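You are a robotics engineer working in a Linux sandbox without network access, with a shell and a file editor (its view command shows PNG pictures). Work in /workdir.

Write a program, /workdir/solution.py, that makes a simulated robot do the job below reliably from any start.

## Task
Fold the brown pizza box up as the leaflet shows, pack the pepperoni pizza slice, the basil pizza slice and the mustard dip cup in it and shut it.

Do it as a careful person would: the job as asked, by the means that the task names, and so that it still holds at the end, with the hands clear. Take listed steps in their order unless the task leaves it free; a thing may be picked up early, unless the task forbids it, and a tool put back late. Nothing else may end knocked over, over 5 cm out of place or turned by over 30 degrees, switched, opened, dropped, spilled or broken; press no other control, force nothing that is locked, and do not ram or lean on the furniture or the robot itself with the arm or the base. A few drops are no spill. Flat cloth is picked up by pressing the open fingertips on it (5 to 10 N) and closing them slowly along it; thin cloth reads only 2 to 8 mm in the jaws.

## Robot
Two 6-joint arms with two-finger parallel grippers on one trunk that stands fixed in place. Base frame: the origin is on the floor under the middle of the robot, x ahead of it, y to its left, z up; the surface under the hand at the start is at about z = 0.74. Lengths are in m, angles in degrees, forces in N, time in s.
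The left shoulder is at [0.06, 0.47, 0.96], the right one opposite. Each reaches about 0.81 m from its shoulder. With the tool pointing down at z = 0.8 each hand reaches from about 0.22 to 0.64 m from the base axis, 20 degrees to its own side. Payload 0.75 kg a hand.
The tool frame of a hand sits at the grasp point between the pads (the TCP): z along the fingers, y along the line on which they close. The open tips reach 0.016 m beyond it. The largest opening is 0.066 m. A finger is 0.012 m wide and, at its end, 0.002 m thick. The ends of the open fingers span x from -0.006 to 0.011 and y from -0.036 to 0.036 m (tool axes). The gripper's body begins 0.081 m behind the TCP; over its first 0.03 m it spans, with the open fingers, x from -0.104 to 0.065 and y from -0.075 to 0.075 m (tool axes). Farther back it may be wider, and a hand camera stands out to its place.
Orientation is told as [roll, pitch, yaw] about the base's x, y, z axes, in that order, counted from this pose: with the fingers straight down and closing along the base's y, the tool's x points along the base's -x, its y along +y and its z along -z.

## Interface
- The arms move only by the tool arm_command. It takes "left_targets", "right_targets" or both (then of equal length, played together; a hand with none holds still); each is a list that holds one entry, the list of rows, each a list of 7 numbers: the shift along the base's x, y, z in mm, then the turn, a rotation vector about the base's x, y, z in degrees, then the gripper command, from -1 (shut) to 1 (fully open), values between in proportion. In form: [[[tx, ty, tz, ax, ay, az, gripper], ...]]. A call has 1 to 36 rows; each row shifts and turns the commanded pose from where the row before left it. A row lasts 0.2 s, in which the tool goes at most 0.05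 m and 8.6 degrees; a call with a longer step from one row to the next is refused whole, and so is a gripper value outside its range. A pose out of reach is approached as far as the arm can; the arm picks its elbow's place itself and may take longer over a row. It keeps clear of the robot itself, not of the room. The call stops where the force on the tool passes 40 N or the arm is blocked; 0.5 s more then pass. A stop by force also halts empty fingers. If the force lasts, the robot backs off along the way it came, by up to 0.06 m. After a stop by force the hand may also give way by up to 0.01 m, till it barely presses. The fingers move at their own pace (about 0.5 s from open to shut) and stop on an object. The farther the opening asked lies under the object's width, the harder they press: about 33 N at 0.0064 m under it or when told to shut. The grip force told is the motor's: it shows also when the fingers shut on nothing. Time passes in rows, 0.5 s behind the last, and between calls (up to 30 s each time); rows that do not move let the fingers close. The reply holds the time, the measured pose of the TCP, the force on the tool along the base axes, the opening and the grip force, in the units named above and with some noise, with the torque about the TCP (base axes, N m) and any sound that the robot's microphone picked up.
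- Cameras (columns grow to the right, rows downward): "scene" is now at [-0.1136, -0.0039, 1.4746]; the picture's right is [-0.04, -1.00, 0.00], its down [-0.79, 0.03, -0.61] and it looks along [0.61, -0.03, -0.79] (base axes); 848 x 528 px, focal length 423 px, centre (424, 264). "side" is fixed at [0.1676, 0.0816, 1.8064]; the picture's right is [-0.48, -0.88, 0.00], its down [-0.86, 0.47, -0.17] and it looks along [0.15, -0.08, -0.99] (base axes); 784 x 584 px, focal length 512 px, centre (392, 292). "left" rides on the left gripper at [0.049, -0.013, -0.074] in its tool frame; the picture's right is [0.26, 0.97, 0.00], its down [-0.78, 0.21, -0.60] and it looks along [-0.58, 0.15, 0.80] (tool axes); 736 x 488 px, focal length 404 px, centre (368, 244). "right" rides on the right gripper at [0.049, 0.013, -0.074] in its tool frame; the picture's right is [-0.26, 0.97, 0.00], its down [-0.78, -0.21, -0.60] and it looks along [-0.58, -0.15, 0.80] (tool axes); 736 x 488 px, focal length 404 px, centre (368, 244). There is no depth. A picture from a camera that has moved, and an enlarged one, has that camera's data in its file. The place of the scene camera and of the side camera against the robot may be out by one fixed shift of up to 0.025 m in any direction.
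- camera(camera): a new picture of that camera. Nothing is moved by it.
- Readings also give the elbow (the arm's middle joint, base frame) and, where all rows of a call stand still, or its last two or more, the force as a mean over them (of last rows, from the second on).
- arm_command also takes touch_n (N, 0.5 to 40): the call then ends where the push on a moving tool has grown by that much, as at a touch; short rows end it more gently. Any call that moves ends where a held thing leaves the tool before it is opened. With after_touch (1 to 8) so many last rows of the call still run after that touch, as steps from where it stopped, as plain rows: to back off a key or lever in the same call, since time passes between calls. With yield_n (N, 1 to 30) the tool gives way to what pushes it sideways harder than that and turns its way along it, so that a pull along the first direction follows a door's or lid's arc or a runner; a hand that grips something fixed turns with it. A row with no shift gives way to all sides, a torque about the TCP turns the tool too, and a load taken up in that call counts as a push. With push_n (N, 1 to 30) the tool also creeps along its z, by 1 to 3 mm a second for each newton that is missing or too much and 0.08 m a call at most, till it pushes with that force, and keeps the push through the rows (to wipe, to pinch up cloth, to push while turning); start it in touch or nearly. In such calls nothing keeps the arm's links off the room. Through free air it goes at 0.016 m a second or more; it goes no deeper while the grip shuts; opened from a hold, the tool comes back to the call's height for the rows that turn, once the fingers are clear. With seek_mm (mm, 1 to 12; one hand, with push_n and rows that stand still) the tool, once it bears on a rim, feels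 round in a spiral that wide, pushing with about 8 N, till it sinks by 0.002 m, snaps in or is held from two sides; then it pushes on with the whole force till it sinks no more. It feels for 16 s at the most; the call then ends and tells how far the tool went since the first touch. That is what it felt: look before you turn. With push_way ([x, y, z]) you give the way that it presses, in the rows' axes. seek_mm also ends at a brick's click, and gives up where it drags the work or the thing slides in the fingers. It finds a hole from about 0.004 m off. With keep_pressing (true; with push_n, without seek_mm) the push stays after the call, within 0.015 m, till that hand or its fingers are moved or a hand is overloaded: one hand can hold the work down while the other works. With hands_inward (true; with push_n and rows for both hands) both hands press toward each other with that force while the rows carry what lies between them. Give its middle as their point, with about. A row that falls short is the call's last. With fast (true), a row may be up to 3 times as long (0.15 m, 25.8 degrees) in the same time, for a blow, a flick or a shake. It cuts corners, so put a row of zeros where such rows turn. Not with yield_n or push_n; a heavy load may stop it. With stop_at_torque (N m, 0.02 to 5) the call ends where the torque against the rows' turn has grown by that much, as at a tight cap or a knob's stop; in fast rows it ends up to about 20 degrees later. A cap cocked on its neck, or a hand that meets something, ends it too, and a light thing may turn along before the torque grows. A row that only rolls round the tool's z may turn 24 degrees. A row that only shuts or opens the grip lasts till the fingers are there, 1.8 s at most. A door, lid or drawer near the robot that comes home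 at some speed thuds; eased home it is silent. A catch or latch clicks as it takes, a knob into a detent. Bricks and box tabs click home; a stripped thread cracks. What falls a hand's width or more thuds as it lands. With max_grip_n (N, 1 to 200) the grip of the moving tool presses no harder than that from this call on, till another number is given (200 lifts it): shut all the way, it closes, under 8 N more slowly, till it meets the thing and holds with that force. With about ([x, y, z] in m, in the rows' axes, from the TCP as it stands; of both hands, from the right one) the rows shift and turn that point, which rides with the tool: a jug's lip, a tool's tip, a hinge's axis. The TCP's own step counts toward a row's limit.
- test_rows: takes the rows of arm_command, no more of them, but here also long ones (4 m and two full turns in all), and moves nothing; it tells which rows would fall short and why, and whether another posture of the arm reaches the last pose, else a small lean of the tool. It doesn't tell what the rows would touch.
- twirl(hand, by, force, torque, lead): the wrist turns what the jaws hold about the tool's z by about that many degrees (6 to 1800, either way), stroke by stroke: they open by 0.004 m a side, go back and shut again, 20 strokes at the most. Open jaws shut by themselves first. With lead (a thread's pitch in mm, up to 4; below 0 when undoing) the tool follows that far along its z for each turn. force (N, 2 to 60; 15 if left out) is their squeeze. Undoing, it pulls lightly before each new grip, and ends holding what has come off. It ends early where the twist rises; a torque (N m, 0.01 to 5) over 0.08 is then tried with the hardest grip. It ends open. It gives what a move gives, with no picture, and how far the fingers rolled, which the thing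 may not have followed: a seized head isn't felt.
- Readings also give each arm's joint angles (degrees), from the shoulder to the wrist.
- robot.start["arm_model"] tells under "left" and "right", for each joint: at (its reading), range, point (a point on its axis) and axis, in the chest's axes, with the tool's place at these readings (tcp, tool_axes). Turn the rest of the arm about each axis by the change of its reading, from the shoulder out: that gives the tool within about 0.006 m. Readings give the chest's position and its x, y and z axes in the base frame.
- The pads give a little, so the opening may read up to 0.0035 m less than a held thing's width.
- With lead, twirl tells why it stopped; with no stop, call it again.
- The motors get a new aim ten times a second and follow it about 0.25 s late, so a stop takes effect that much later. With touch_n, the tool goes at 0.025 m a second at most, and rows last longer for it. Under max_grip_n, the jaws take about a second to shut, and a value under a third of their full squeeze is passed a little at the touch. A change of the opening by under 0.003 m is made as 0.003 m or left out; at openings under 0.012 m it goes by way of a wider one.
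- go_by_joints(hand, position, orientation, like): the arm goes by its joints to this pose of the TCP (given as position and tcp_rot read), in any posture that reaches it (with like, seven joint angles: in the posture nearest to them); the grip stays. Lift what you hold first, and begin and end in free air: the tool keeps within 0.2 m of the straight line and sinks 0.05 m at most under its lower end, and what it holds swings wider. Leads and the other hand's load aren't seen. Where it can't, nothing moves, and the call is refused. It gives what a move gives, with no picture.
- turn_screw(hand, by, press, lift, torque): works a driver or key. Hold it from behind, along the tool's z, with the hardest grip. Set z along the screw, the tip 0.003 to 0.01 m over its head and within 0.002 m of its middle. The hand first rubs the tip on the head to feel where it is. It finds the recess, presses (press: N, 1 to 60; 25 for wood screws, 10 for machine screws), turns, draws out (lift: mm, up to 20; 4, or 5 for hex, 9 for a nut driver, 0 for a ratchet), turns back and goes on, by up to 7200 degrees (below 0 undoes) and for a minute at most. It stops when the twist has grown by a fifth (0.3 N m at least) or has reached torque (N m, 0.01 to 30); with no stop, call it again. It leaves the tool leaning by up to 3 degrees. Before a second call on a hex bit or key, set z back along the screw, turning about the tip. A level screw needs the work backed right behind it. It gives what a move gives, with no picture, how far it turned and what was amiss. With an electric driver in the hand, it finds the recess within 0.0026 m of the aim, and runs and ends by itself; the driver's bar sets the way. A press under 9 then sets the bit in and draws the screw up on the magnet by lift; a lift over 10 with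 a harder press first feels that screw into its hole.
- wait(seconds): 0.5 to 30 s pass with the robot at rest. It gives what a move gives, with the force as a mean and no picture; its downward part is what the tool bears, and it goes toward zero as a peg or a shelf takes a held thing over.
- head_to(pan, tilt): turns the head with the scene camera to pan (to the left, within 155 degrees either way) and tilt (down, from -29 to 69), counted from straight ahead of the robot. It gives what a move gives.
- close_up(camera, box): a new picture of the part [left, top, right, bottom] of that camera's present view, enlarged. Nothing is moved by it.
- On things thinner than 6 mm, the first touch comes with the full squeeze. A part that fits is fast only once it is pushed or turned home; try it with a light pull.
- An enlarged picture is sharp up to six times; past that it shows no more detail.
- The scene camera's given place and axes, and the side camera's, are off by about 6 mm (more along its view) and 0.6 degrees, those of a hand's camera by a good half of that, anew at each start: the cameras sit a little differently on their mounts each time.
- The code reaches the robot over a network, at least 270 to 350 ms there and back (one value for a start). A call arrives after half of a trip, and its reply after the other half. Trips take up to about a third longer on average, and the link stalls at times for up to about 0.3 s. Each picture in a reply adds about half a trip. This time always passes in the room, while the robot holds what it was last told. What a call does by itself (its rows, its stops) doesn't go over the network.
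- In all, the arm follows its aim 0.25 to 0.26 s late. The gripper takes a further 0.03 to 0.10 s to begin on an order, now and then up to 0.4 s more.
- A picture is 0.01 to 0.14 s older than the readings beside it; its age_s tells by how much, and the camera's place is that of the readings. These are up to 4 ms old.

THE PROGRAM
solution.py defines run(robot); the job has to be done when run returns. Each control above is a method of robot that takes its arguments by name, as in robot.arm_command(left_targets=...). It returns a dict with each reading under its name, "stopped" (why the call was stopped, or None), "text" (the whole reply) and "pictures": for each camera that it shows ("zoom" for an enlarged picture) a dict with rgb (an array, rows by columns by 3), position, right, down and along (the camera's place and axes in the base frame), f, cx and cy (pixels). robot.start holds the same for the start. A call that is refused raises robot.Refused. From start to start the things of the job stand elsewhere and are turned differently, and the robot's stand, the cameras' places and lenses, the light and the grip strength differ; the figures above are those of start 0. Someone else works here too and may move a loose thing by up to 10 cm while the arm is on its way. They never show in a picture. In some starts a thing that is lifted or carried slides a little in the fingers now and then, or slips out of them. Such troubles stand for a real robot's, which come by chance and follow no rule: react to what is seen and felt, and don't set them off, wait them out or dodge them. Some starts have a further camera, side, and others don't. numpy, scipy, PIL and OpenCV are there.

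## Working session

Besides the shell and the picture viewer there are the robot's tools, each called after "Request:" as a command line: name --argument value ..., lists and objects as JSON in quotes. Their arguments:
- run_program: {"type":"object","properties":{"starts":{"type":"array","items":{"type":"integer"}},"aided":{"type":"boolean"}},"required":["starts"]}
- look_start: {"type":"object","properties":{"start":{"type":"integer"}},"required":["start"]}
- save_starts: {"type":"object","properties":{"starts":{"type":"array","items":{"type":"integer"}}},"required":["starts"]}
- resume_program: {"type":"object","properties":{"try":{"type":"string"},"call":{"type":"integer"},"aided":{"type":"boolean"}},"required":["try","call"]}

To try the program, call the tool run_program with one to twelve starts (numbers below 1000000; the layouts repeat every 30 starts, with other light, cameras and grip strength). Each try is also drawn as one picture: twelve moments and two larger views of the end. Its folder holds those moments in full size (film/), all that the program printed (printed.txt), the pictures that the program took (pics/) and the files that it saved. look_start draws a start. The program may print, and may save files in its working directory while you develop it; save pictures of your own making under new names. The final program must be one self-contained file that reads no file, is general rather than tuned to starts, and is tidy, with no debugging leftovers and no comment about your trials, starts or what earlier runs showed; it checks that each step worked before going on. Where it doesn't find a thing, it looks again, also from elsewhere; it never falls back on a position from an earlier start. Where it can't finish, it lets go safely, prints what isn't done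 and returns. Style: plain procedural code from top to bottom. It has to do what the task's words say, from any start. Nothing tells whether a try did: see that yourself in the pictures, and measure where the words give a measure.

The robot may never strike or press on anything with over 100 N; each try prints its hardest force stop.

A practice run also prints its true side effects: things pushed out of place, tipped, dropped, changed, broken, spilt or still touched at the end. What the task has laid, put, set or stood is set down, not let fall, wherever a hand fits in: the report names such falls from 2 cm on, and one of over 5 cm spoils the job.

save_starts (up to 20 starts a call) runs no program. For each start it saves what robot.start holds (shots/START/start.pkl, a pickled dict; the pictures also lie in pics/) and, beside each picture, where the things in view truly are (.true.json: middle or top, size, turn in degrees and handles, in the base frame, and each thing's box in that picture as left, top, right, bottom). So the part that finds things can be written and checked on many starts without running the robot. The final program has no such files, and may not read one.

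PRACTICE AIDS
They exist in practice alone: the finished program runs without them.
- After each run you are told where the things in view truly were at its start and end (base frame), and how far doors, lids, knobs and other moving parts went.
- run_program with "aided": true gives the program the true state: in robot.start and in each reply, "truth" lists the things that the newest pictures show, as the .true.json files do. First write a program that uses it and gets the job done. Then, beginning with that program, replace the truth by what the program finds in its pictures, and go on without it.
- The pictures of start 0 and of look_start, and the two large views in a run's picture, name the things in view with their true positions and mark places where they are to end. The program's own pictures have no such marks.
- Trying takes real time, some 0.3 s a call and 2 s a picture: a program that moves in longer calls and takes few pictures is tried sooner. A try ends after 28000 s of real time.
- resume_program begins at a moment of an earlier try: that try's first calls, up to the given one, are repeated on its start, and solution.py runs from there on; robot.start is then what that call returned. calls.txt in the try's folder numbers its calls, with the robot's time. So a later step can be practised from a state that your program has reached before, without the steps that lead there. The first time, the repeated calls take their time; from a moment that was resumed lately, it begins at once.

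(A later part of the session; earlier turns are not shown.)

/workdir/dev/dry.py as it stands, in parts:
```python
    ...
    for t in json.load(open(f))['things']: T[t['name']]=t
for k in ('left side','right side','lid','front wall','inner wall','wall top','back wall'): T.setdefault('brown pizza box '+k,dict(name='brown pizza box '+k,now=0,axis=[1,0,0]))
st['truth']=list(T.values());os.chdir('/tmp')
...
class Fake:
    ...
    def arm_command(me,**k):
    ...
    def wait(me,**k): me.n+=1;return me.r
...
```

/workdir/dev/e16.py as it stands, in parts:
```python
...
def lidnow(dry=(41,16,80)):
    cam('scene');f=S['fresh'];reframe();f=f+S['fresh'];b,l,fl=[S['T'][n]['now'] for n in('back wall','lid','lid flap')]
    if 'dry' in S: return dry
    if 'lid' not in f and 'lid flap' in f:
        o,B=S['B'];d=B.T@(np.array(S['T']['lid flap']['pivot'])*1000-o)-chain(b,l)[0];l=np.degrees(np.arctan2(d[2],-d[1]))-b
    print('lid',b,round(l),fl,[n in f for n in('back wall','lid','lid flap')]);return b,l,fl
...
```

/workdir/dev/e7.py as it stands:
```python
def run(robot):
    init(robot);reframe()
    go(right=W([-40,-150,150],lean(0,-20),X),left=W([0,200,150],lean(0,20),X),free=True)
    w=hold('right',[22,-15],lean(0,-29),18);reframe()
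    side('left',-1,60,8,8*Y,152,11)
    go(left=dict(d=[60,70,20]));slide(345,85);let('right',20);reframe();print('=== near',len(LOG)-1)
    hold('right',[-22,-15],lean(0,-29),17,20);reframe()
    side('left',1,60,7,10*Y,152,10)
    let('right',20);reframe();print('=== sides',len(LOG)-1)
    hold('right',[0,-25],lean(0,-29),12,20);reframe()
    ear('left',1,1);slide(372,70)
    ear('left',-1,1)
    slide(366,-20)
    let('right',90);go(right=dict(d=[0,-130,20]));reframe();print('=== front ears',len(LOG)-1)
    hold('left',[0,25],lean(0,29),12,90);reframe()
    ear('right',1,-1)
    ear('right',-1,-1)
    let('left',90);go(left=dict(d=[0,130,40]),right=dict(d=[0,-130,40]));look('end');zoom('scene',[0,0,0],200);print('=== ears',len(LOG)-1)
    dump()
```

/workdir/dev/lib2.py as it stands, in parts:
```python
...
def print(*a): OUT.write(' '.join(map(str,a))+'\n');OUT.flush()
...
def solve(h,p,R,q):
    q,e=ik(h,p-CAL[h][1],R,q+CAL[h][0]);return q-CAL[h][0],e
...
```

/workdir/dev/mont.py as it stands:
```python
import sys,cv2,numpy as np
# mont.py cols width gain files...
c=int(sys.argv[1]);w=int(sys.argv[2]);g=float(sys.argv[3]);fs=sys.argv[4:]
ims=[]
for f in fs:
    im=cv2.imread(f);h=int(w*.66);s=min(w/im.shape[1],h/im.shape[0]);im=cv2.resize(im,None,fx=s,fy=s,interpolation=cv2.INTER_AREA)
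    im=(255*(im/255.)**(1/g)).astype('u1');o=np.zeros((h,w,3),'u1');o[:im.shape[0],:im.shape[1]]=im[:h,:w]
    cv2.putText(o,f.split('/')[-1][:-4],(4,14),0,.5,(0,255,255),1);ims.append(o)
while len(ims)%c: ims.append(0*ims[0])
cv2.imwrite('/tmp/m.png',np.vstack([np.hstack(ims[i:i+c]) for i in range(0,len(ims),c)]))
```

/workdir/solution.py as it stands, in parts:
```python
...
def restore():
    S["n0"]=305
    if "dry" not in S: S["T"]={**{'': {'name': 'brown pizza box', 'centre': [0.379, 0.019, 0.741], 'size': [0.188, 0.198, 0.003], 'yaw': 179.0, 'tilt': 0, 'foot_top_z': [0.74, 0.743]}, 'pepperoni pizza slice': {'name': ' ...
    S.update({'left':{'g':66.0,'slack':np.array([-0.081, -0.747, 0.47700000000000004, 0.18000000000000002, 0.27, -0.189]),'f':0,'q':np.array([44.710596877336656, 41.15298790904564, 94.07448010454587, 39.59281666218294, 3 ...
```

View /tmp/m.png

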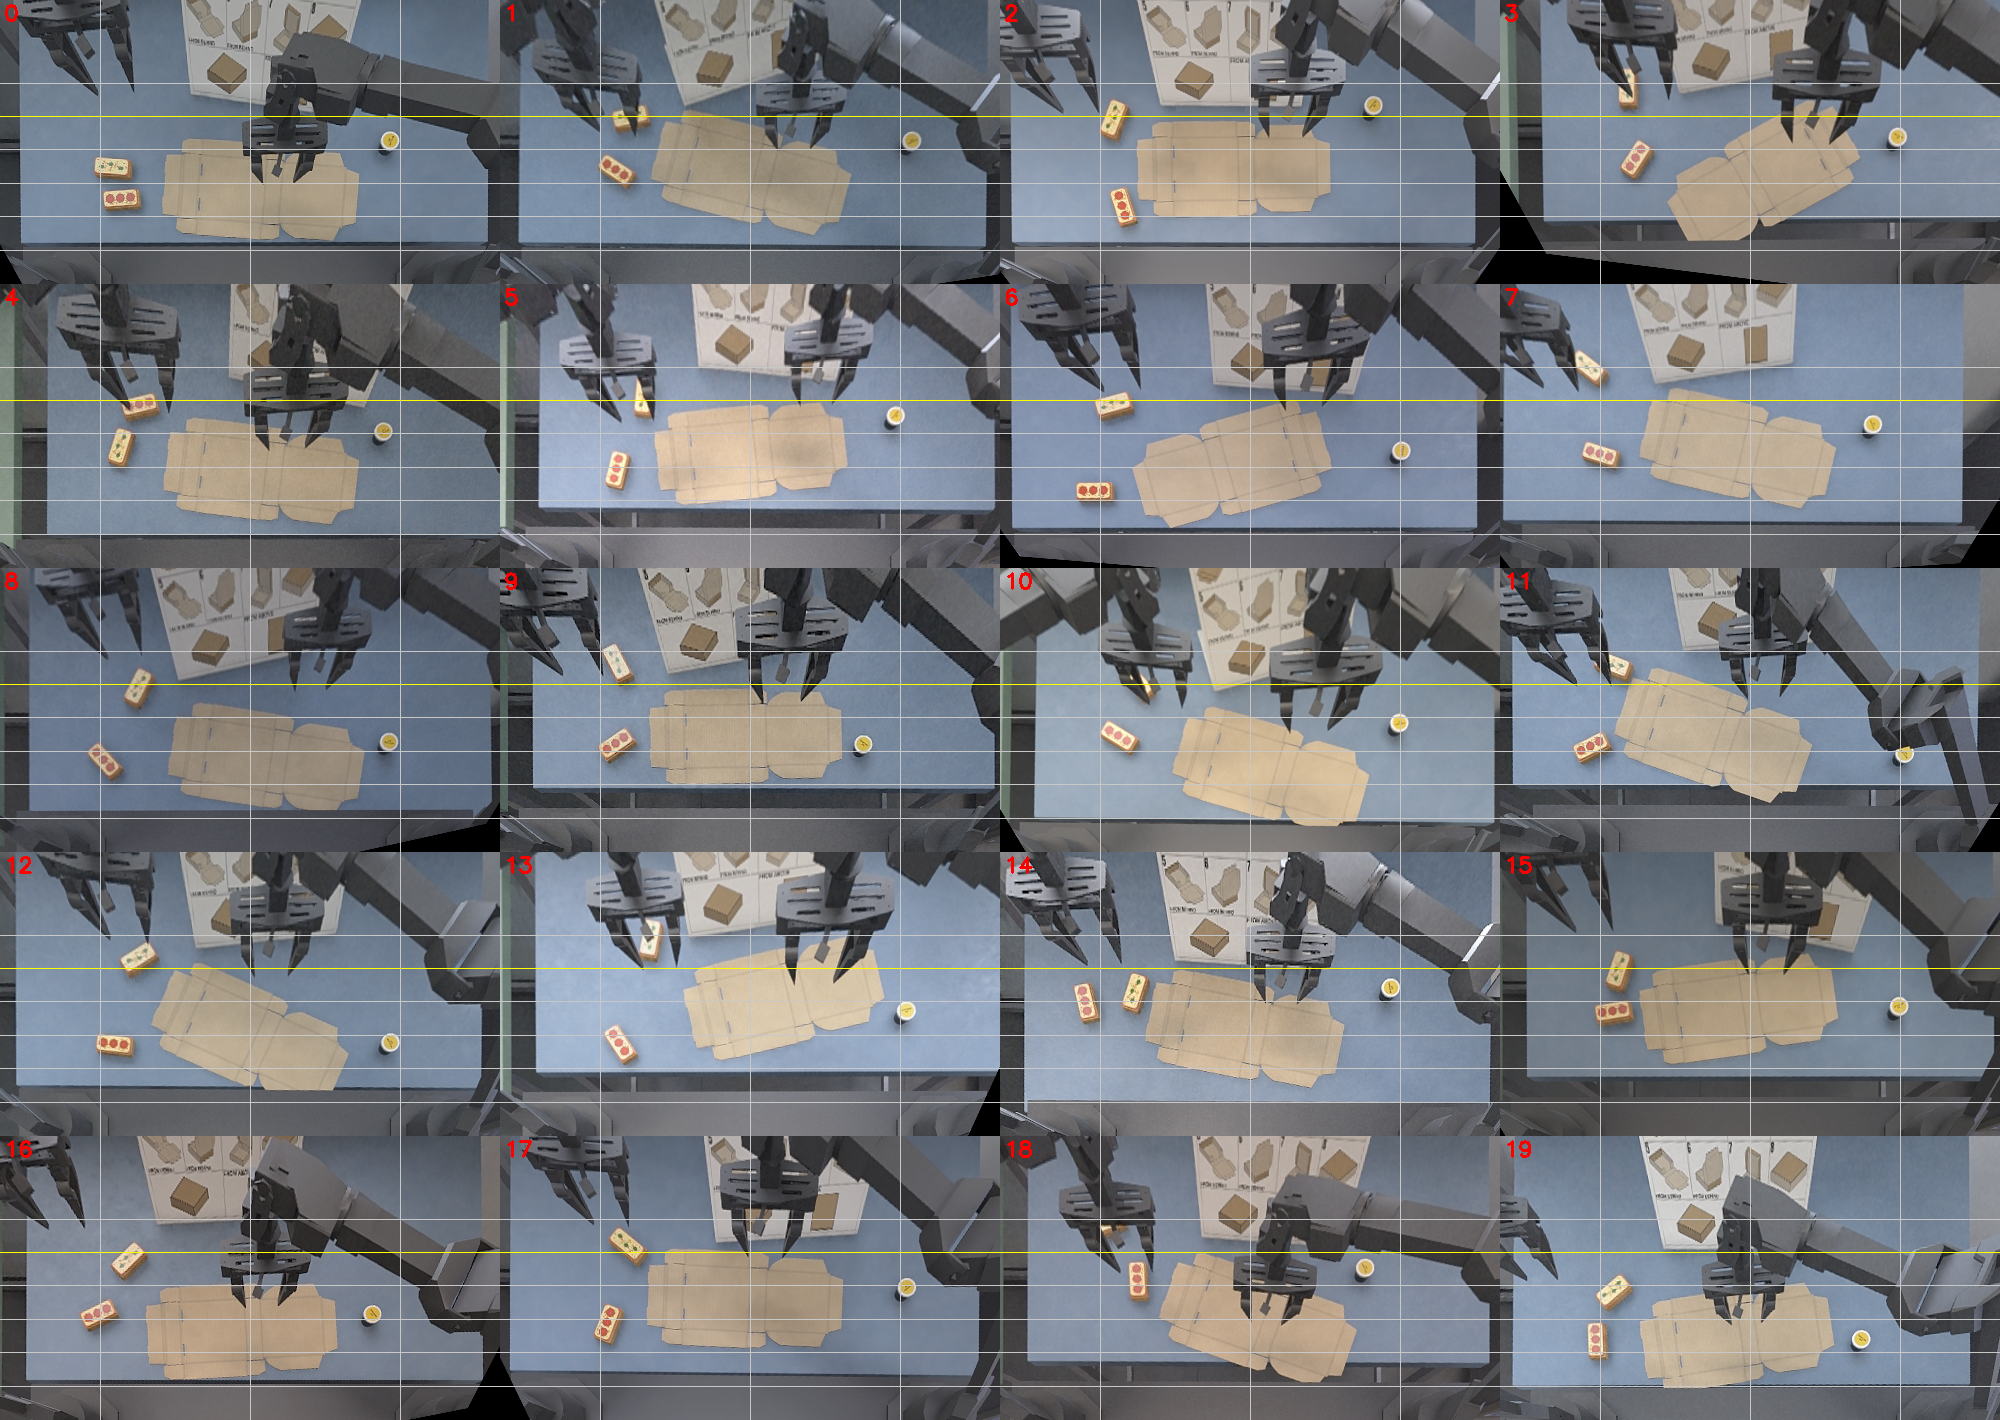

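```bash
cd /workdir; cat dev/e2.py dev/kin.py; cat runs/004_start0/calls.txt | head -30 | cut -c1-150; python3 - <<'E'
import pickle
st=pickle.load(open('shots/3/start.pkl','rb'));print(st.keys());print(st['text'][:1500]); print({k:v for k,v in st['pictures']['left'].items() if k!='rgb'})
E
ls runs/004_start0/pics/*.png | head -40 | tr '\n' ' '; python3 dev/mont.py 4 480 1.3 $(ls runs/004_start0/pics/*{left,right}.png | sed -n '2,5p;12,15p')
```

```text
def run(robot):
    init(robot)
    go(left=([.35,.45,1.05],R0,1),right=([.3,-.1,1.0],R0,1))
    if SIDEVIEWS:
      for R,g in ((rpy(0,45,0),1),(rpy(0,45,0),-1),(rpy(0,45,0)@rv([0,0,90]),-1),(rpy(0,45,0)@rv([0,0,-90]),-1)):
        go(right=([.22,-.08,1.0],R,g));go(right=(None,None,g),n=3);show('v','right');zoom('scene',[.27,-.08,1.05],.19)
    rng=np.random.default_rng(1)
    for h,o,s in(('right','left',-1),('left','right',1)):
        go(**{o:([.35,-s*.45,1.05],R0,1),h:([.3,s*.1,1.0],R0,1)})
        for i in range(22):
            p=np.array([rng.uniform(.27,.47),rng.uniform(-.2,.22),rng.uniform(.8,.93)])
            R=rpy(rng.uniform(-30,30)-s*10,rng.uniform(-20,30),0)@rv([0,0,rng.uniform(-90,90)+s*30])
            go(**{h:(p,R,1)});go(**{h:(None,None,1)});cam(h,'cal')
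    dump()
SIDEVIEWS=True
import numpy as np
from scipy.spatial.transform import Rotation as Rot
def rot(a,t):
    K=np.array([[0,-a[2],a[1]],[a[2],0,-a[0]],[-a[1],a[0],0]]);return np.eye(3)+np.sin(t)*K+(1-np.cos(t))*K@K
J=[0,1,3,4,5,6]
def fk(m,q,full=False):
    R=np.eye(3);t=np.array([0,0,.96]);P=[];A=[]
    for k,j in enumerate(J):
        a=np.array(m['axis'][j]);a=a/np.linalg.norm(a);p=np.array(m['point'][j]);P.append(R@p+t);A.append(R@a)
        r=rot(a,np.radians(q[k]-m['at'][j]));t=t+R@(p-r@p);R=R@r
    T=R@Rot.from_matrix(np.array(m['tool_axes']).T).as_matrix()
    return (R@m['tcp']+t,T,np.array(P),np.array(A)) if full else (R@m['tcp']+t,T)
1 1.9 s arm_command
2 3.9 s arm_command
3 5.3 s arm_command
4 5.6 s close_up
5 7.2 s arm_command
6 8.6 s arm_command
7 8.9 s close_up
8 12.3 s arm_command
9 13.7 s arm_command
10 14.0 s close_up
11 19.5 s arm_command
12 20.9 s arm_command
13 21.2 s close_up
14 24.8 s arm_command
15 27.4 s arm_command
16 28.4 s arm_command
17 28.7 s camera
18 30.1 s arm_command
19 31.1 s arm_command
20 31.4 s camera
21 33.2 s arm_command
22 34.2 s arm_command
23 34.5 s camera
24 38.2 s arm_command
25 39.2 s arm_command
26 39.5 s camera
27 41.4 s arm_command
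28 42.4 s arm_command
29 42.7 s camera
30 45.5 s arm_command
dict_keys(['stopped', 'text', 'clock', 'left_position', 'left_tcp_rot', 'left_ft_force', 'left_torque', 'left_grip_width', 'left_grip_force', 'left_joint angles', 'left_elbow', 'right_position', 'right_tcp_rot', 'right_ft_force', 'right_torque', 'right_grip_width', 'right_grip_force', 'right_joint angles', 'right_elbow', 'chest position', 'chest axes', 'head pan, tilt', 'pictures', 'arm_model'])
clock: 0.0
left_position: [0.3654, 0.2014, 1.0439]
left_tcp_rot: [0.6, 0.6, -0.2]
left_ft_force: [0.3, 0.2, 0.0]
left_torque: [-0.03, 0.03, -0.02]
left_grip_width: 0.0659
left_grip_force: 0.0
left_joint angles: [41.3, 9.8, 0.0, 80.5, 0.0, 90.6, 41.1]
left_elbow: [0.142, 0.397, 1.245]
right_position: [0.272, -0.097, 1.0556]
right_tcp_rot: [-0.6, 0.4, 0.2]
right_ft_force: [0.4, -0.4, 0.1]
right_torque: [-0.03, -0.05, 0.0]
right_grip_width: 0.0659
right_grip_force: 0.0
right_joint angles: [60.4, 14.4, 0.0, 71.9, 0.1, 94.5, 60.1]
right_elbow: [0.1248, -0.3549, 1.2358]
chest position: [0.0001, 0.0, 0.9598]
chest axes: [[1.0, 0.0, 0.0], [0.0, 1.0, 0.0], [0.0, 0.0, 1.0]]
head pan, tilt: [-7.1, 42.7]
{'position': array([0.3178, 0.1886, 1.1184]), 'right': array([-0.2524,  0.9675,  0.0121]), 'down': array([0.7832, 0.197 , 0.5897]), 'along': array([ 0.5682,  0.1583, -0.8075]), 'f': 404.3, 'cx': 368.0, 'cy': 244.0, 'age_s': 0.044}
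runs/004_start0/pics/000_left.png runs/004_start0/pics/000_right.png runs/004_start0/pics/000_scene.png runs/004_start0/pics/000_side.png runs/004_start0/pics/005_zoom.png runs/004_start0/pics/008_zoom.png runs/004_start0/pics/012_zoom.png runs/004_start0/pics/016_zoom.png runs/004_start0/pics/021_right.png runs/004_start0/pics/025_right.png runs/004_start0/pics/028_right.png runs/004_start0/pics/032_right.png runs/004_start0/pics/035_right.png runs/004_start0/pics/039_right.png runs/004_start0/pics/042_right.png runs/004_start0/pics/046_right.png runs/004_start0/pics/049_right.png runs/004_start0/pics/053_right.png runs/004_start0/pics/056_right.png runs/004_start0/pics/060_right.png runs/004_start0/pics/063_right.png runs/004_start0/pics/067_right.png runs/004_start0/pics/070_right.png runs/004_start0/pics/074_right.png runs/004_start0/pics/077_right.png runs/004_start0/pics/081_right.png runs/004_start0/pics/085_right.png runs/004_start0/pics/088_right.png runs/004_start0/pics/092_right.png runs/004_start0/pics/095_right.png runs/004_start0/pics/101_left.png runs/004_start0/pics/105_left.png runs/004_start0/pics/108_left.png runs/004_start0/pics/112_left.png runs/004_start0/pics/115_left.png runs/004_start0/pics/119_left.png runs/004_start0/pics/122_left.png runs/004_start0/pics/126_left.png runs/004_start0/pics/129_left.png runs/004_start0/pics/133_left.png 
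```

View /tmp/m.png

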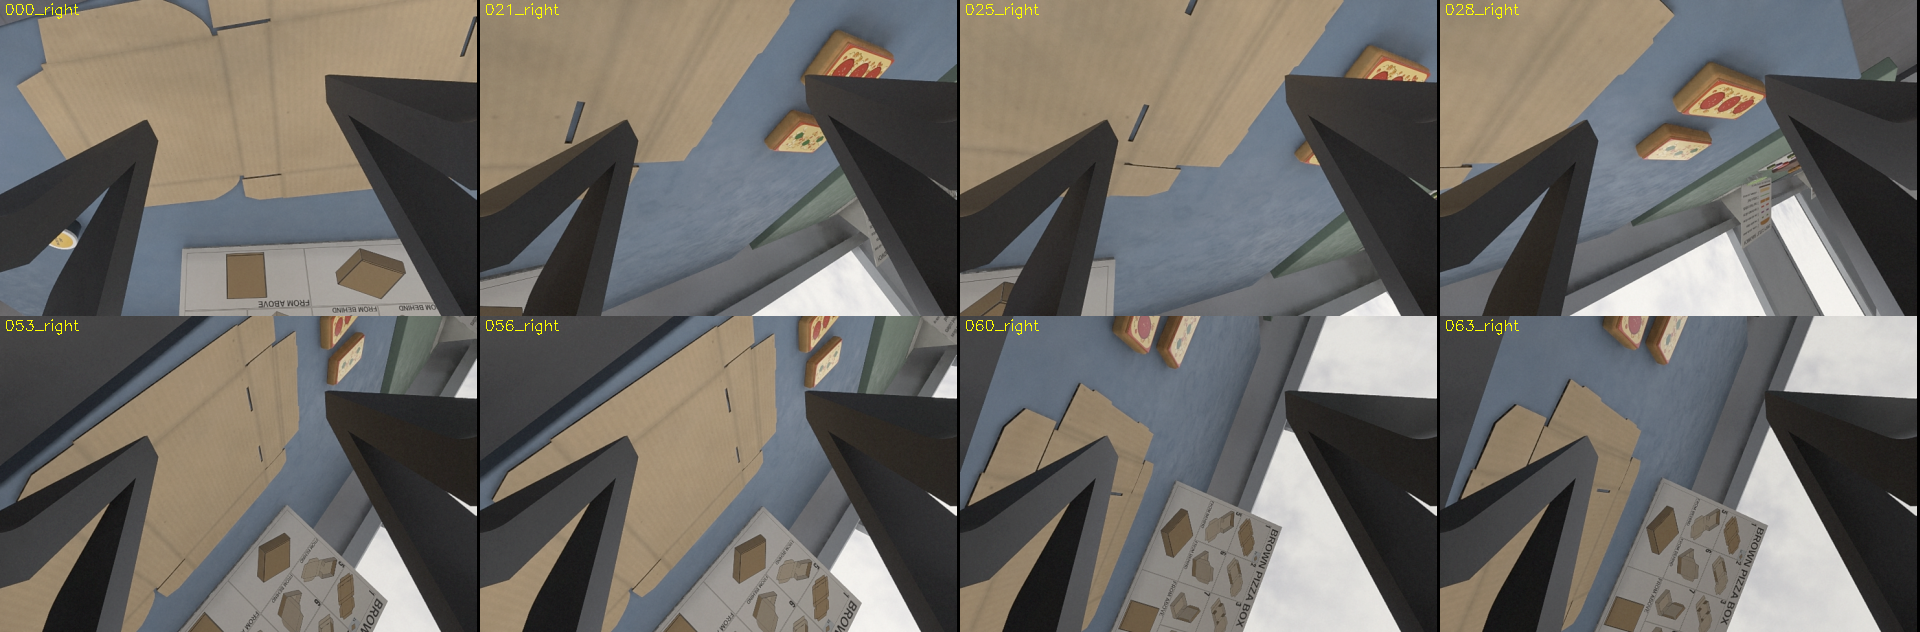

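```bash
mkdir -p /workdir/src; cd /workdir; cat > src/a_motion.py <<'E'
"""Fold a pizza box from its flat blank, pack two slices and a dip cup in it, and shut it.

Lengths are in mm, angles in degrees, forces in N. Hand poses are given in the box frame: its
origin is on the table under the middle of the box's floor, X points away from the robot, Y towards
the front wall and Z up. Where the lid lies to the robot's left this frame is a mirrored one, and
the two hands swap their roles.
"""
import cv2
import numpy as np
from scipy.ndimage import map_coordinates
from scipy.optimize import least_squares
from scipy.spatial.transform import Rotation

X, Y, Z = np.eye(3)
TABLE_Z = 740.0
HANDS = ('left', 'right')
SIGN = {'left': 1, 'right': -1}
JOINTS = [0, 1, 3, 4, 5, 6]
JOINT_FRICTION = np.array([0.08, 0.75, 0.48, 0.18, 0.27, 0.19])
JOINT_STIFFNESS = np.array([1100, 4200, 3800, 1000, 1400, 200])
OPEN = 66

S = {}


# ---------------------------------------------------------------- geometry

def sin(a):
    return np.sin(np.radians(a))


def cos(a):
    return np.cos(np.radians(a))


def angle(y, x):
    return np.degrees(np.arctan2(y, x))


def length(v):
    return np.linalg.norm(v)


def unit(v):
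    return np.asarray(v, float) / length(v)


def turn(axis, a):
    k = np.array([[0, -axis[2], axis[1]], [axis[2], 0, -axis[0]], [-axis[1], axis[0], 0]])
    return np.eye(3) + sin(a) * k + (1 - cos(a)) * k @ k


def to_vector(rotation):
    return Rotation.from_matrix(rotation).as_rotvec(degrees=True)


def to_matrix(vector):
    return Rotation.from_rotvec(vector, degrees=True).as_matrix()


def swung(start, towards, a):
    """The direction that lies a degrees from start towards a direction square to it."""
    return start * cos(a) + towards * sin(a)


def box_axes(yaw):
    return turn(Z, yaw) * [1, S['mirror'], 1]


def to_world(p):
    return S['origin'] + p @ box_axes(S['yaw']).T


def to_box(p):
    return (p - S['origin']) @ box_axes(S['yaw'])


# ---------------------------------------------------------------- arm model

def forward(hand, q):
    """TCP, tool axes, joint points and joint axes at the joint angles q."""
    zero, axes, points, tcp, tool = S[hand]['model']
    rotation, shift, places, ways = np.eye(3), np.zeros(3), [], []
    for axis, point, a in zip(axes, points, q - zero):
        places.append(rotation @ point + shift)
        ways.append(rotation @ axis)
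        step = turn(axis, a)
        shift = shift + rotation @ (point - step @ point)
        rotation = rotation @ step
    return rotation @ tcp + shift, rotation @ tool, np.array(places), np.array(ways)


def inverse(hand, position, axes, q):
    """The joint angles near q for a tool pose, and by how much they miss it."""
    q = np.array(q, float)
    for _ in range(30):
        tcp, tool, places, ways = forward(hand, q)
        error = np.r_[position - tcp, 3 * to_vector(axes @ tool.T)]
        if np.abs(error).max() < 0.02:
            break
        jacobian = np.r_[np.radians(np.cross(ways, tcp - places).T), 3 * ways.T]
        step = np.linalg.solve(jacobian.T @ jacobian + 0.02 * np.eye(6), jacobian.T @ error)
        q += step / max(1, np.abs(step).max() / 15)
    return q, np.abs(error).max()


def sag(hand, q):
    """How far each soft joint gives under the arm's own weight."""
    tcp, _, places, ways = forward(hand, q)
    links = np.array([places[2] - places[1], places[4] - places[2], tcp - places[4]])
    give = np.array([[0, 0, 0], [4.12, 0.39, 1.31], [0, 1.54, 0.51], [0, 0, 4.3], [0, 0, 0.86], [0, 0, 0]])
    return (np.cross(give @ links / 1000, -Z) * ways).sum(1)


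def read_pose(hand):
    reply = S['reply']
    axes = Rotation.from_euler('xyz', reply[hand + '_tcp_rot'], degrees=True).as_matrix()
    return np.array(reply[hand + '_position']) * 1000, axes * [-1, 1, -1]


def read_joints(hand):
    return inverse(hand, *read_pose(hand), np.array(S['reply'][hand + '_joint angles'])[JOINTS])[0]


def read_gap(hand):
    return S['reply'][hand + '_grip_width'] * 1000


def true_pose(hand, q):
    """Where the tool really is when the joints read q."""
    errors = S[hand]['errors']
    tcp, tool = forward(hand, q + errors[:6])[:2]
    return tcp + errors[6:9], tool


def true_joints(hand, position, axes, q):
    errors = S[hand]['errors']
    q, miss = inverse(hand, position - errors[6:9], axes, q + errors[:6])
    return q - errors[:6], miss


def tip_offset(finger, gap):
    """The end of finger +1 or -1, or with 0 the point between them, in the tool frame."""
    return np.array([2.5, finger * (gap / 2 + 1), 16])


def tip(hand):
    """The measured place of the working fingertip in the box frame."""
    tcp, tool = true_pose(hand, read_joints(hand))
    return to_box(tcp + tool @ tip_offset(S[hand]['finger'], read_gap(hand)))


# ---------------------------------------------------------------- motion

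def command_pose(hand):
    """The command at which the soft arm comes to its planned joints and presses with its planned force."""
    arm = S[hand]
    tcp, tool, places, ways = forward(hand, arm['q'])
    load = np.cross(ways, tcp + tool @ tip_offset(arm['finger'], arm['gap']) - places) @ arm['force']
    return forward(hand, arm['q'] - sag(hand, arm['q']) + arm['slack'] + load / JOINT_STIFFNESS)[:2]


def resync(hand):
    """Plan on from where an unloaded hand has really got to."""
    S[hand].update(q=read_joints(hand), force=np.zeros(3))
    S[hand]['command'] = command_pose(hand)


def connect(robot):
    S.clear()
    S.update(robot=robot, reply=robot.start, origin=TABLE_Z * Z, yaw=0.0, mirror=1, holder=None)
    chest = np.array([0, 0, 960.0])
    for hand in HANDS:
        m = robot.start['arm_model'][hand]
        model = (np.array(m['at'])[JOINTS], [unit(m['axis'][j]) for j in JOINTS],
                 np.array(m['point'])[JOINTS] * 1000 + chest, np.array(m['tcp']) * 1000 + chest,
                 to_matrix(to_vector(np.array(m['tool_axes']).T)))
        S[hand] = dict(model=model, errors=np.zeros(15), gap=OPEN, finger=0, slack=np.zeros(6))
        resync(hand)


def pose(p, along, across, **more):
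    """A waypoint: a fingertip's place, the way the fingers point and the line on which they close.

    More keys: finger (the one meant; 0 for their middle), gap, force (what the tip presses with),
    rows (the least number of rows) and pace (mm a row). A waypoint without a place may have shift.
    """
    z = unit(along)
    y = unit(across - z * (z @ across))
    return dict(p=np.array(p, float), axes=np.c_[np.cross(y, z), y, z], **more)


def leaning(x, y):
    """The fingers' direction when the hand's body leans by these angles towards X and Y."""
    return unit([-sin(x) / cos(x), -sin(y) / cos(y), -1])


def placed(waypoint, p, **more):
    return dict(waypoint, p=np.array(p, float), **more)


def shifted(waypoint, shift, **more):
    return dict(waypoint, p=waypoint['p'] + shift, **more)


def aim(hand, waypoint):
    """A waypoint's tip, tool axes and finger in the base frame, and the joint angles for it."""
    place = to_world(waypoint['p'])
    axes = box_axes(S['yaw']) @ waypoint['axes'] * [1, S['mirror'], 1]
    finger = waypoint.get('finger', 0) * S['mirror']
    tcp = place - axes @ tip_offset(finger, waypoint.get('gap', S[hand]['gap']))
    bearing = angle(470 - SIGN[hand] * tcp[1], tcp[0] - 60)
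    q, miss = true_joints(hand, tcp, axes, np.array([bearing, 25, 85, 0, 70, bearing]))
    q[5] = (q[5] + 180) % 360 - 180
    return place, axes, finger, q, miss


def plan(hand, waypoints, pace, spin):
    """The commands and jaw gaps, one for each row, that take a hand through the waypoints."""
    arm, commands = S[hand], []
    for waypoint in waypoints:
        q0, gap0, force0 = arm['q'], arm['gap'], arm['force']
        gap = waypoint.get('gap', gap0)
        force = box_axes(S['yaw']) @ waypoint.get('force', np.zeros(3))
        tcp, axes0 = true_pose(hand, q0)
        if 'p' in waypoint:
            end, axes, arm['finger'], q1, _ = aim(hand, waypoint)
        else:
            shift = box_axes(S['yaw']) @ waypoint.get('shift', np.zeros(3))
            end, axes, q1 = tcp + axes0 @ tip_offset(arm['finger'], gap) + shift, axes0, q0
        start = tcp + axes0 @ tip_offset(arm['finger'], gap0)
        twist, wrist = to_vector(axes @ axes0.T), np.abs(q1 - q0)[3:].max()
        by_joints = wrist > 40
        count = max(waypoint.get('rows', 1), length(end - start) / waypoint.get('pace', pace),
                    max(length(twist), by_joints * wrist) / spin)
        for t in np.linspace(0, 1, int(np.ceil(count)) + 1)[1:]:
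            tool = to_matrix(twist * t) @ axes0
            if by_joints and t < 1:
                tool = true_pose(hand, q0 + (q1 - q0) * t)[1]
            arm['gap'], arm['force'] = gap0 + (gap - gap0) * t, force0 + (force - force0) * t
            tcp = start + (end - start) * t - tool @ tip_offset(arm['finger'], arm['gap'])
            q = true_joints(hand, tcp, tool, arm['q'])[0]
            arm['slack'] = np.clip(arm['slack'] + 20 * (q - arm['q']), -JOINT_FRICTION, JOINT_FRICTION)
            arm['q'] = q
            commands.append((*command_pose(hand), arm['gap']))
    return commands


def send(commands, first, options):
    """Send as many commands as one call takes. Returns the number of the command for each row."""
    rows, numbers = {hand: [] for hand in commands}, []
    for i in range(first, len(next(iter(commands.values())))):
        steps = {hand: np.r_[c[i][0] - S[hand]['command'][0], to_vector(c[i][1] @ S[hand]['command'][1].T)]
                 for hand, c in commands.items()}
        parts = 1 + int(max(max(length(s[:3]) / 49, length(s[3:]) / 8.5) for s in steps.values()))
        if len(numbers) + parts > 36:
            break
        for hand, step in steps.items():
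            rows[hand] += [[*(step / parts).tolist(), float(np.clip(commands[hand][i][2] / 33 - 1, -1, 1))]] * parts
            S[hand]['command'] = commands[hand][i][:2]
        numbers += [i] * parts
    S['reply'] = S['robot'].arm_command(**{hand + '_targets': [r] for hand, r in rows.items()}, **options)
    return numbers


def move(paths, free=False, pace=35, spin=7, **options):
    """Move hands through their waypoints together. With free, they end in free air."""
    commands = {hand: plan(hand, [path] if isinstance(path, dict) else path, pace, spin)
                for hand, path in paths.items()}
    count, done = max(map(len, commands.values())), 0
    commands = {hand: c + c[-1:] * (count - len(c)) for hand, c in commands.items()}
    while done < count:
        numbers = send(commands, done, options)
        done, stopped = numbers[-1] + 1, S['reply']['stopped']
        if not stopped:
            continue
        for hand in HANDS:
            if hand not in commands and S[hand]['force'].any():
                commands[hand] = [(*S[hand]['command'], S[hand]['gap'])] * count
            S[hand]['command'] = read_pose(hand)
        if 'left the tool' not in stopped:
            for hand in HANDS:
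                S[hand].update(q=read_joints(hand), force=np.zeros(3), gap=read_gap(hand))
            raise RuntimeError('the arm was stopped: ' + stopped)
        done = numbers[int(stopped.split('row ')[1].split()[0].strip(':')) - 1]
    if free:
        for hand in paths:
            resync(hand)


def pause(seconds):
    S['reply'] = S['robot'].wait(seconds=seconds)


E
cat > src/b_vision.py <<'E'
# ---------------------------------------------------------------- the card

def card_panels():
    """For each panel of the flat blank: its parent, hinge point, outward direction and outline."""
    def whole(*half):
        return [*half, *[(-x, y) for x, y in half[::-1]]]

    panels = {
        'floor': (None, (0, 0), X, whole((94, -99), (94, 99))),
        'front wall': ('floor', (0, 99), Y, whole((95.3, 99), (95.3, 147))),
        'wall top': ('front wall', (0, 147), Y, whole((91, 147), (91, 153.7))),
        'inner wall': ('wall top', (0, 153.7), Y,
                       whole((91, 153.7), (88.5, 199.7), (69, 199.7), (67, 203), (37, 203), (35, 199.7))),
        'back wall': ('floor', (0, -99), -Y, whole((94, -147), (94, -99))),
        'lid': ('back wall', (0, -147), -Y, whole((90, -335), (90, -147))),
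        'flap': ('lid', (0, -335), -Y, whole((73, -374.5), (84.5, -335))),
    }
    for name, s in (('near', -1), ('far', 1)):
        for part, parent, hinge, out, corners in (
                ('side', 'floor', (94, 0), s * X, [(94, -96), (142, -96), (142, 96), (94, 96)]),
                ('front ear', name + ' side', (0, 95.5), Y,
                 [(97.3, 96), (140, 96), (140, 135.5), (130, 155.5), (97.3, 155.5)]),
                ('back ear', name + ' side', (0, -95.5), -Y,
                 [(97.3, -151), (130, -151), (140, -131.5), (140, -96), (97.3, -96)]),
                ('wing', 'lid', (89.5, 0), s * X, [(90, -328), (129, -313), (129, -197), (120, -180),
                                                   (110, -167), (103, -160), (96, -155.5), (90, -154)])):
            panels[f'{name} {part}'] = (parent, (s * hinge[0], hinge[1]), out, [(s * x, y) for x, y in corners[::s]])
    return panels


def edge_points(corners):
    """Points round a panel's outline on both its faces, and their outward normals."""
    corners = np.c_[corners, np.zeros(len(corners))]
    points, normals = [], []
    for a, b in zip(corners, np.roll(corners, -1, 0)):
        count = int(length(b - a) / 6) + 1
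        points += [a + (b - a) * t for t in np.arange(count) / count]
        normals += [np.zeros(3)] + [np.cross(unit(b - a), Z)] * (count - 1)
    return np.array([points, points + 3 * Z]), np.array(normals)


PANELS = card_panels()
EDGES = {name: edge_points(panel[3]) for name, panel in PANELS.items()}


def folded(folds):
    """Each panel's rotation and shift in the box frame at these fold angles."""
    frames = {None: (np.eye(3), np.zeros(3))}
    for name, (parent, hinge, out, _) in PANELS.items():
        rotation, shift = frames[parent]
        fold, hinge = turn(np.array([out[1], -out[0], 0]), folds.get(name, 0)), np.array([*hinge, 1.5])
        frames[name] = rotation @ fold, shift + rotation @ (hinge - fold @ hinge)
    return frames


def card_points(folds, outward=0):
    """Each panel's edge points in the box frame, moved outward by so much."""
    frames = folded(folds)
    return [(points + outward * normals) @ frames[name][0].T + frames[name][1]
            for name, (points, normals) in EDGES.items()]


# ---------------------------------------------------------------- pictures

def picture(reply):
    """The reply's picture with its camera's pose and its warmth: card is warm, the table cold."""
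    shot = next(iter(reply['pictures'].values()))
    rgb = cv2.GaussianBlur(shot['rgb'].astype(np.float32), (0, 0), 0.9)
    return dict(rgb=rgb, warmth=(rgb[..., 0] - rgb[..., 2]) / (rgb[..., 0] + rgb[..., 2] + 10),
                at=np.array(shot['position']) * 1000, f=shot['f'], centre=np.array([shot['cx'], shot['cy']]) - 0.5,
                axes=to_matrix(to_vector(np.array([shot['right'], shot['down'], shot['along']]).T)))


def project(view, points):
    d = (points - view['at']) @ view['axes']
    return view['f'] * d[..., :2] / np.maximum(d[..., 2:], 20) + view['centre']


def sample(image, pixels):
    return map_coordinates(image, [pixels[..., 1], pixels[..., 0]], order=1)


def silhouette(outlines, shape):
    mask = np.zeros(shape, np.uint8)
    for pixels in outlines:
        cv2.fillConvexPoly(mask, cv2.convexHull(np.round(pixels.reshape(-1, 2) * 8).astype(np.int32)), 1, shift=3)
    return mask


def match_outline(view, place, folds, reach):
    """Pair the card's predicted silhouette with card-to-table edges within reach pixels of it."""
    outlines = [project(view, place(points)) for points in card_points(folds)]
    pixels = np.concatenate(outlines, 1)
    outside = project(view, place(np.concatenate(card_points(folds, 1), 1))) - pixels
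    along = np.concatenate([np.roll(o, -1, 1) - o for o in outlines], 1)[0]
    normals = along[:, ::-1] * [1, -1] / (1e-9 + np.linalg.norm(along, axis=1))[:, None]
    outward = (normals * outside[0]).sum(1)
    normals *= np.sign(outward)[:, None]
    faces = (((pixels[1] - pixels[0]) * normals).sum(1) > 0).astype(int)
    pixels = pixels[faces, np.arange(len(faces))]
    mask = silhouette(outlines, view['warmth'].shape)
    usable = (outward != 0) & (sample(mask, pixels + 3 * normals) + sample(mask, pixels + 6 * normals) == 0)
    offsets = np.arange(-reach - 4, reach + 4.1, 0.5)
    profile = sample(view['warmth'], pixels[:, None] + offsets[:, None] * normals[:, None])
    drop = (profile[:, 6:-10] - profile[:, 10:-6]) * (profile[:, :-16] > WARM) * (profile[:, 16:] < COLD)
    weight = np.maximum(drop - 0.7 * drop.max(1, keepdims=True), 0) + 1e-12
    weight *= np.abs(np.arange(drop.shape[1]) - drop.argmax(1)[:, None]) < 5
    targets = pixels + normals * (weight @ offsets[8:-8] / weight.sum(1))[:, None]
    found = np.flatnonzero(usable & (drop.max(1) > 0.05))
    return (faces[found], found), targets[found], normals[found]


def fit_card(view, doubt, hinges=(), reaches=(16, 10, 6, 4, 3)):
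    """Fit the card's model to its outline in a view.

    The unknowns are a shift and a turn of the box frame and a change of each named fold; doubt is
    how large each may be. Returns them, their information matrix and how many edge points agree.
    """
    def model(x):
        axes = to_matrix(x[3:6]) @ box_axes(S['yaw'])
        folds = dict(S['folds'], **{name: S['folds'][name] + a for name, a in zip(hinges, x[6:])})
        return lambda points: S['origin'] + x[:3] + points @ axes.T, folds

    def misses(x):
        place, folds = model(x)
        return ((project(view, place(np.concatenate(card_points(folds), 1)[chosen])) - targets) * normals).sum(1)

    x, prior = np.zeros(len(doubt)), np.diag(1 / np.square(doubt))
    for reach in reaches:
        chosen, targets, normals = match_outline(view, *model(x), reach)
        miss = misses(x)
        jacobian = np.array([(misses(x + 0.01 * e) - miss) / 0.01 for e in np.eye(len(x))]).T
        for _ in range(4):
            weighted = jacobian.T / (reach ** 2 / 16 + miss ** 2)
            information = weighted @ jacobian + prior
            step = -np.linalg.solve(information, weighted @ miss + prior @ x)
            x, miss = x + step, miss + jacobian @ step
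    return x, information, int((np.abs(miss) < 1.5).sum())


MAP_CELL = 4
MAP_X, MAP_Y = np.meshgrid(np.arange(100, 860, MAP_CELL), np.arange(-700, 700, MAP_CELL), indexing='ij')
WARM, COLD = 0.1, -0.07


def table_map(view, height=0):
    """The view's warmth as seen from above."""
    points = np.dstack([MAP_X, MAP_Y, np.full(MAP_X.shape, TABLE_Z + height)])
    return sample(view['warmth'], project(view, points))


def search_card(view, yaws):
    """Search the whole table for the card's silhouette. Returns the best score, origin and yaw."""
    warmth = table_map(view)
    evidence = (warmth > WARM).astype(np.float32) - (warmth < COLD)
    panels, results = card_points(S['folds']), []
    for yaw in yaws:
        outlines = []
        for points in panels:
            rays = S['origin'] + points @ box_axes(yaw).T - view['at']
            shadow = view['at'] + rays * (TABLE_Z - view['at'][2]) / rays[..., 2:]
            outlines.append((shadow - S['origin'])[..., 1::-1] / MAP_CELL + 130)
        scores = cv2.filter2D(evidence, -1, silhouette(outlines, (261, 261)).astype(np.float32),
                              borderType=cv2.BORDER_CONSTANT)
        best = np.unravel_index(scores.argmax(), scores.shape)
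        results.append((scores[best], np.array([MAP_X[best], MAP_Y[best], TABLE_Z]), yaw))
    return max(results, key=lambda result: result[0])


E
cat > dev/vt0.py <<'E'
import sys,pickle,json,glob,time,numpy as np
sys.path.insert(0,'/tmp');open('/tmp/sol.py','w').write(open('/workdir/src/a_motion.py').read()+open('/workdir/src/b_vision.py').read())
from sol import *
np.set_printoptions(suppress=True,precision=2,linewidth=200)
for n in range(20):
    st=pickle.load(open(f'/workdir/shots/{n}/start.pkl','rb'));T={}
    for f in glob.glob(f'/workdir/shots/{n}/pics/*.true.json'):
        for t in json.load(open(f))['things']: T[t['name']]=t
    class R: start=st
    connect(R);S['folds']={};S['origin']=np.array([420,0,740.]);v=picture({'pictures':{'a':st['pictures']['scene']}});t0=time.time()
    res=[]
    for m in(1,-1): S['mirror']=m;res.append((*search_card(v,range(-45,46,3)),m))
    _,S['origin'],S['yaw'],S['mirror']=max(res,key=lambda r:r[0]);t1=time.time()
    x,H,k=fit_card(v,[20,20,1e-3,1e-3,1e-3,5],reaches=(6,4,3,3))
    st_=[]
    for c in('scene','left','right'):
        w=picture({'pictures':{'a':st['pictures'][c]}})['warmth'];st_.append((np.percentile(w,99),np.percentile(w,3)))
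    b=T['brown pizza box'];print(n,[int(r[0]) for r in res],S['mirror'],(S['origin']+x[:3]-np.array(b['centre'])*1000)[:2],round((S['yaw']+x[5]-b['yaw']+90)%180-90,1),k,'%.2f %.2f'%(t1-t0,time.time()-t1),np.ravel(st_))
E
python3 dev/vt0.py
```

```text
0 [8296, 7825] 1 [-6.86 -9.6 ] -0.4 215 0.31 0.04 [ 0.17 -0.19  0.39 -0.16  0.27 -0.15]
1 [8650, 8049] 1 [-11.89  -5.17] -0.5 245 0.29 0.04 [ 0.16 -0.2   0.34 -0.18  0.2  -0.2 ]
2 [8919, 8318] 1 [-6.91 13.78] -0.4 249 0.29 0.03 [ 0.22 -0.16  0.35 -0.12  0.18 -0.26]
3 [8235, 8498] -1 [ 13.03 -20.21] 0.4 173 0.29 0.03 [ 0.19 -0.16  0.28 -0.17  0.17 -0.2 ]
4 [8474, 7999] 1 [-33.19  13.79] -0.0 236 0.29 0.04 [ 0.2  -0.16  0.26 -0.14  0.27 -0.16]
5 [8237, 7755] 1 [-4.6  -4.07] -0.3 182 0.29 0.04 [ 0.19 -0.16  0.34 -0.18  0.26 -0.18]
6 [8118, 8730] -1 [-11.1   15.54] 0.6 252 0.28 0.03 [ 0.17 -0.19  0.38 -0.19  0.25 -0.2 ]
7 [8248, 7806] 1 [7.14 6.99] -0.2 214 0.28 0.03 [ 0.17 -0.19  0.34 -0.17  0.04 -0.15]
8 [8140, 7679] 1 [ 3.65 15.7 ] 0.2 247 0.29 0.04 [ 0.15 -0.21  0.35 -0.21  0.3  -0.15]
9 [8476, 7946] 1 [8.21 3.57] -0.1 250 0.29 0.03 [ 0.18 -0.18  0.32 -0.12  0.27 -0.16]
10 [8629, 8364] 1 [-36.76   0.45] -1.5 191 0.29 0.03 [ 0.22 -0.13  0.38 -0.11  0.28 -0.15]
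11 [8651, 8348] 1 [ 20.89 -27.27] 0.1 209 0.28 0.03 [ 0.16 -0.19  0.34 -0.19  0.24 -0.19]
12 [8419, 8029] 1 [17.09  0.4 ] 0.1 213 0.28 0.03 [ 0.16 -0.18  0.41 -0.17  0.26 -0.17]
13 [8374, 7866] 1 [11.84 -7.58] 0.3 201 0.28 0.03 [ 0.17 -0.17  0.38 -0.14  0.26 -0.16]
14 [8916, 8288] 1 [-13.37 -21.45] -0.2 246 0.28 0.03 [ 0.2  -0.17  0.26 -0.14  0.24 -0.2 ]
15 [9015, 8469] 1 [-4.05 18.79] -0.3 239 0.28 0.03 [ 0.22 -0.15  0.38 -0.15  0.34 -0.09]
16 [8291, 7792] 1 [-13.25 -11.84] 0.1 147 0.28 0.03 [ 0.23 -0.12  0.38 -0.15  0.24 -0.18]
17 [9053, 8387] 1 [11.92  8.49] -0.6 213 0.29 0.03 [ 0.19 -0.18  0.35 -0.18  0.25 -0.17]
18 [8190, 8050] 1 [-8.13 21.04] -0.3 154 0.29 0.03 [ 0.22 -0.14  0.32 -0.12  0.27 -0.16]
19 [7622, 7254] 1 [-30.5  -14.39] 1.1 141 0.28 0.03 [ 0.17 -0.18  0.45 -0.14  0.28 -0.15]
```

```bash
cd /workdir; cat > dev/vt1.py <<'E'
import sys,pickle,json,glob,time,numpy as np
sys.path.insert(0,'/tmp')
from sol import *
np.set_printoptions(suppress=True,precision=2,linewidth=200)
for n in range(20):
    st=pickle.load(open(f'/workdir/shots/{n}/start.pkl','rb'));o=[]
    for c in('scene','left','right'):
        v=picture({'pictures':{'a':st['pictures'][c]}});w=v['warmth'];l=v['rgb'].mean(2)
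        a=w[(w>.07)&(l>50)];b=w[(w<-.07)&(l>50)]
        o+=[np.median(a),np.median(b),np.median(l[(w>.07)&(l>50)])/100,np.median(w[(l<55)])]
    print(n,np.array(o[:4]),np.array(o[4:8]),np.array(o[8:]))
E
python3 dev/vt1.py 2>/dev/null
```

```text
0 [ 0.16 -0.18  1.2  -0.06] [ 0.19 -0.15  1.36 -0.03] [ 0.2  -0.14  1.21  0.  ]
1 [ 0.15 -0.17  1.11 -0.06] [ 0.17 -0.17  1.17 -0.05] [ 0.16 -0.18  1.2  -0.05]
2 [ 0.2  -0.15  1.3  -0.04] [ 0.23 -0.1   1.57  0.  ] [ 0.11 -0.24  1.41 -0.14]
3 [ 0.18 -0.15  1.3  -0.01] [ 0.17 -0.17  1.69 -0.03] [ 0.15 -0.19  1.8  -0.04]
4 [ 0.19 -0.15  1.26 -0.01] [ 0.22 -0.12  0.78  0.01] [ 0.19 -0.15  1.19 -0.01]
5 [ 0.18 -0.15  1.63 -0.03] [ 0.15 -0.17  1.68 -0.07] [ 0.17 -0.17  1.61 -0.05]
6 [ 0.16 -0.18  1.43 -0.04] [ 0.15 -0.18  1.43 -0.05] [ 0.16 -0.19  1.28 -0.04]
7 [ 0.16 -0.18  1.47 -0.05] [ 0.17 -0.16  1.74 -0.02] [  nan -0.14   nan -0.01]
8 [ 0.14 -0.2   1.02 -0.06] [ 0.14 -0.2   1.05 -0.06] [ 0.21 -0.13  1.04  0.03]
9 [ 0.17 -0.09  1.33 -0.05] [ 0.21 -0.11  1.6   0.01] [ 0.19 -0.14  1.66 -0.02]
10 [ 0.21 -0.12  1.58  0.01] [ 0.23 -0.1   1.67  0.03] [ 0.21 -0.14  1.48 -0.02]
11 [ 0.15 -0.18  1.47 -0.05] [ 0.15 -0.18  1.86 -0.05] [ 0.16 -0.17  1.89 -0.02]
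12 [ 0.16 -0.18  1.35 -0.06] [ 0.17 -0.16  1.23 -0.04] [ 0.18 -0.15  1.27 -0.02]
13 [ 0.16 -0.16  1.73 -0.04] [ 0.17 -0.13  2.04 -0.01] [ 0.15 -0.15  2.2  -0.03]
14 [ 0.19 -0.14  1.41 -0.03] [ 0.2  -0.12  1.47 -0.03] [ 0.17 -0.18  1.2  -0.06]
15 [ 0.21 -0.14  1.2   0.  ] [ 0.2  -0.14  1.34 -0.02] [ 0.27 -0.08  1.14  0.07]
16 [ 0.21 -0.12  1.22  0.03] [ 0.19 -0.14  1.45 -0.01] [ 0.18 -0.16  1.45 -0.02]
17 [ 0.18 -0.17  1.19 -0.03] [ 0.17 -0.16  1.55 -0.03] [ 0.18 -0.17  1.26 -0.02]
18 [ 0.2  -0.13  1.37  0.01] [ 0.23 -0.11  1.24  0.03] [ 0.18 -0.15  1.39 -0.01]
19 [ 0.16 -0.17  1.46 -0.06] [ 0.21 -0.13  1.46  0.  ] [ 0.21 -0.13  1.23  0.03]
```

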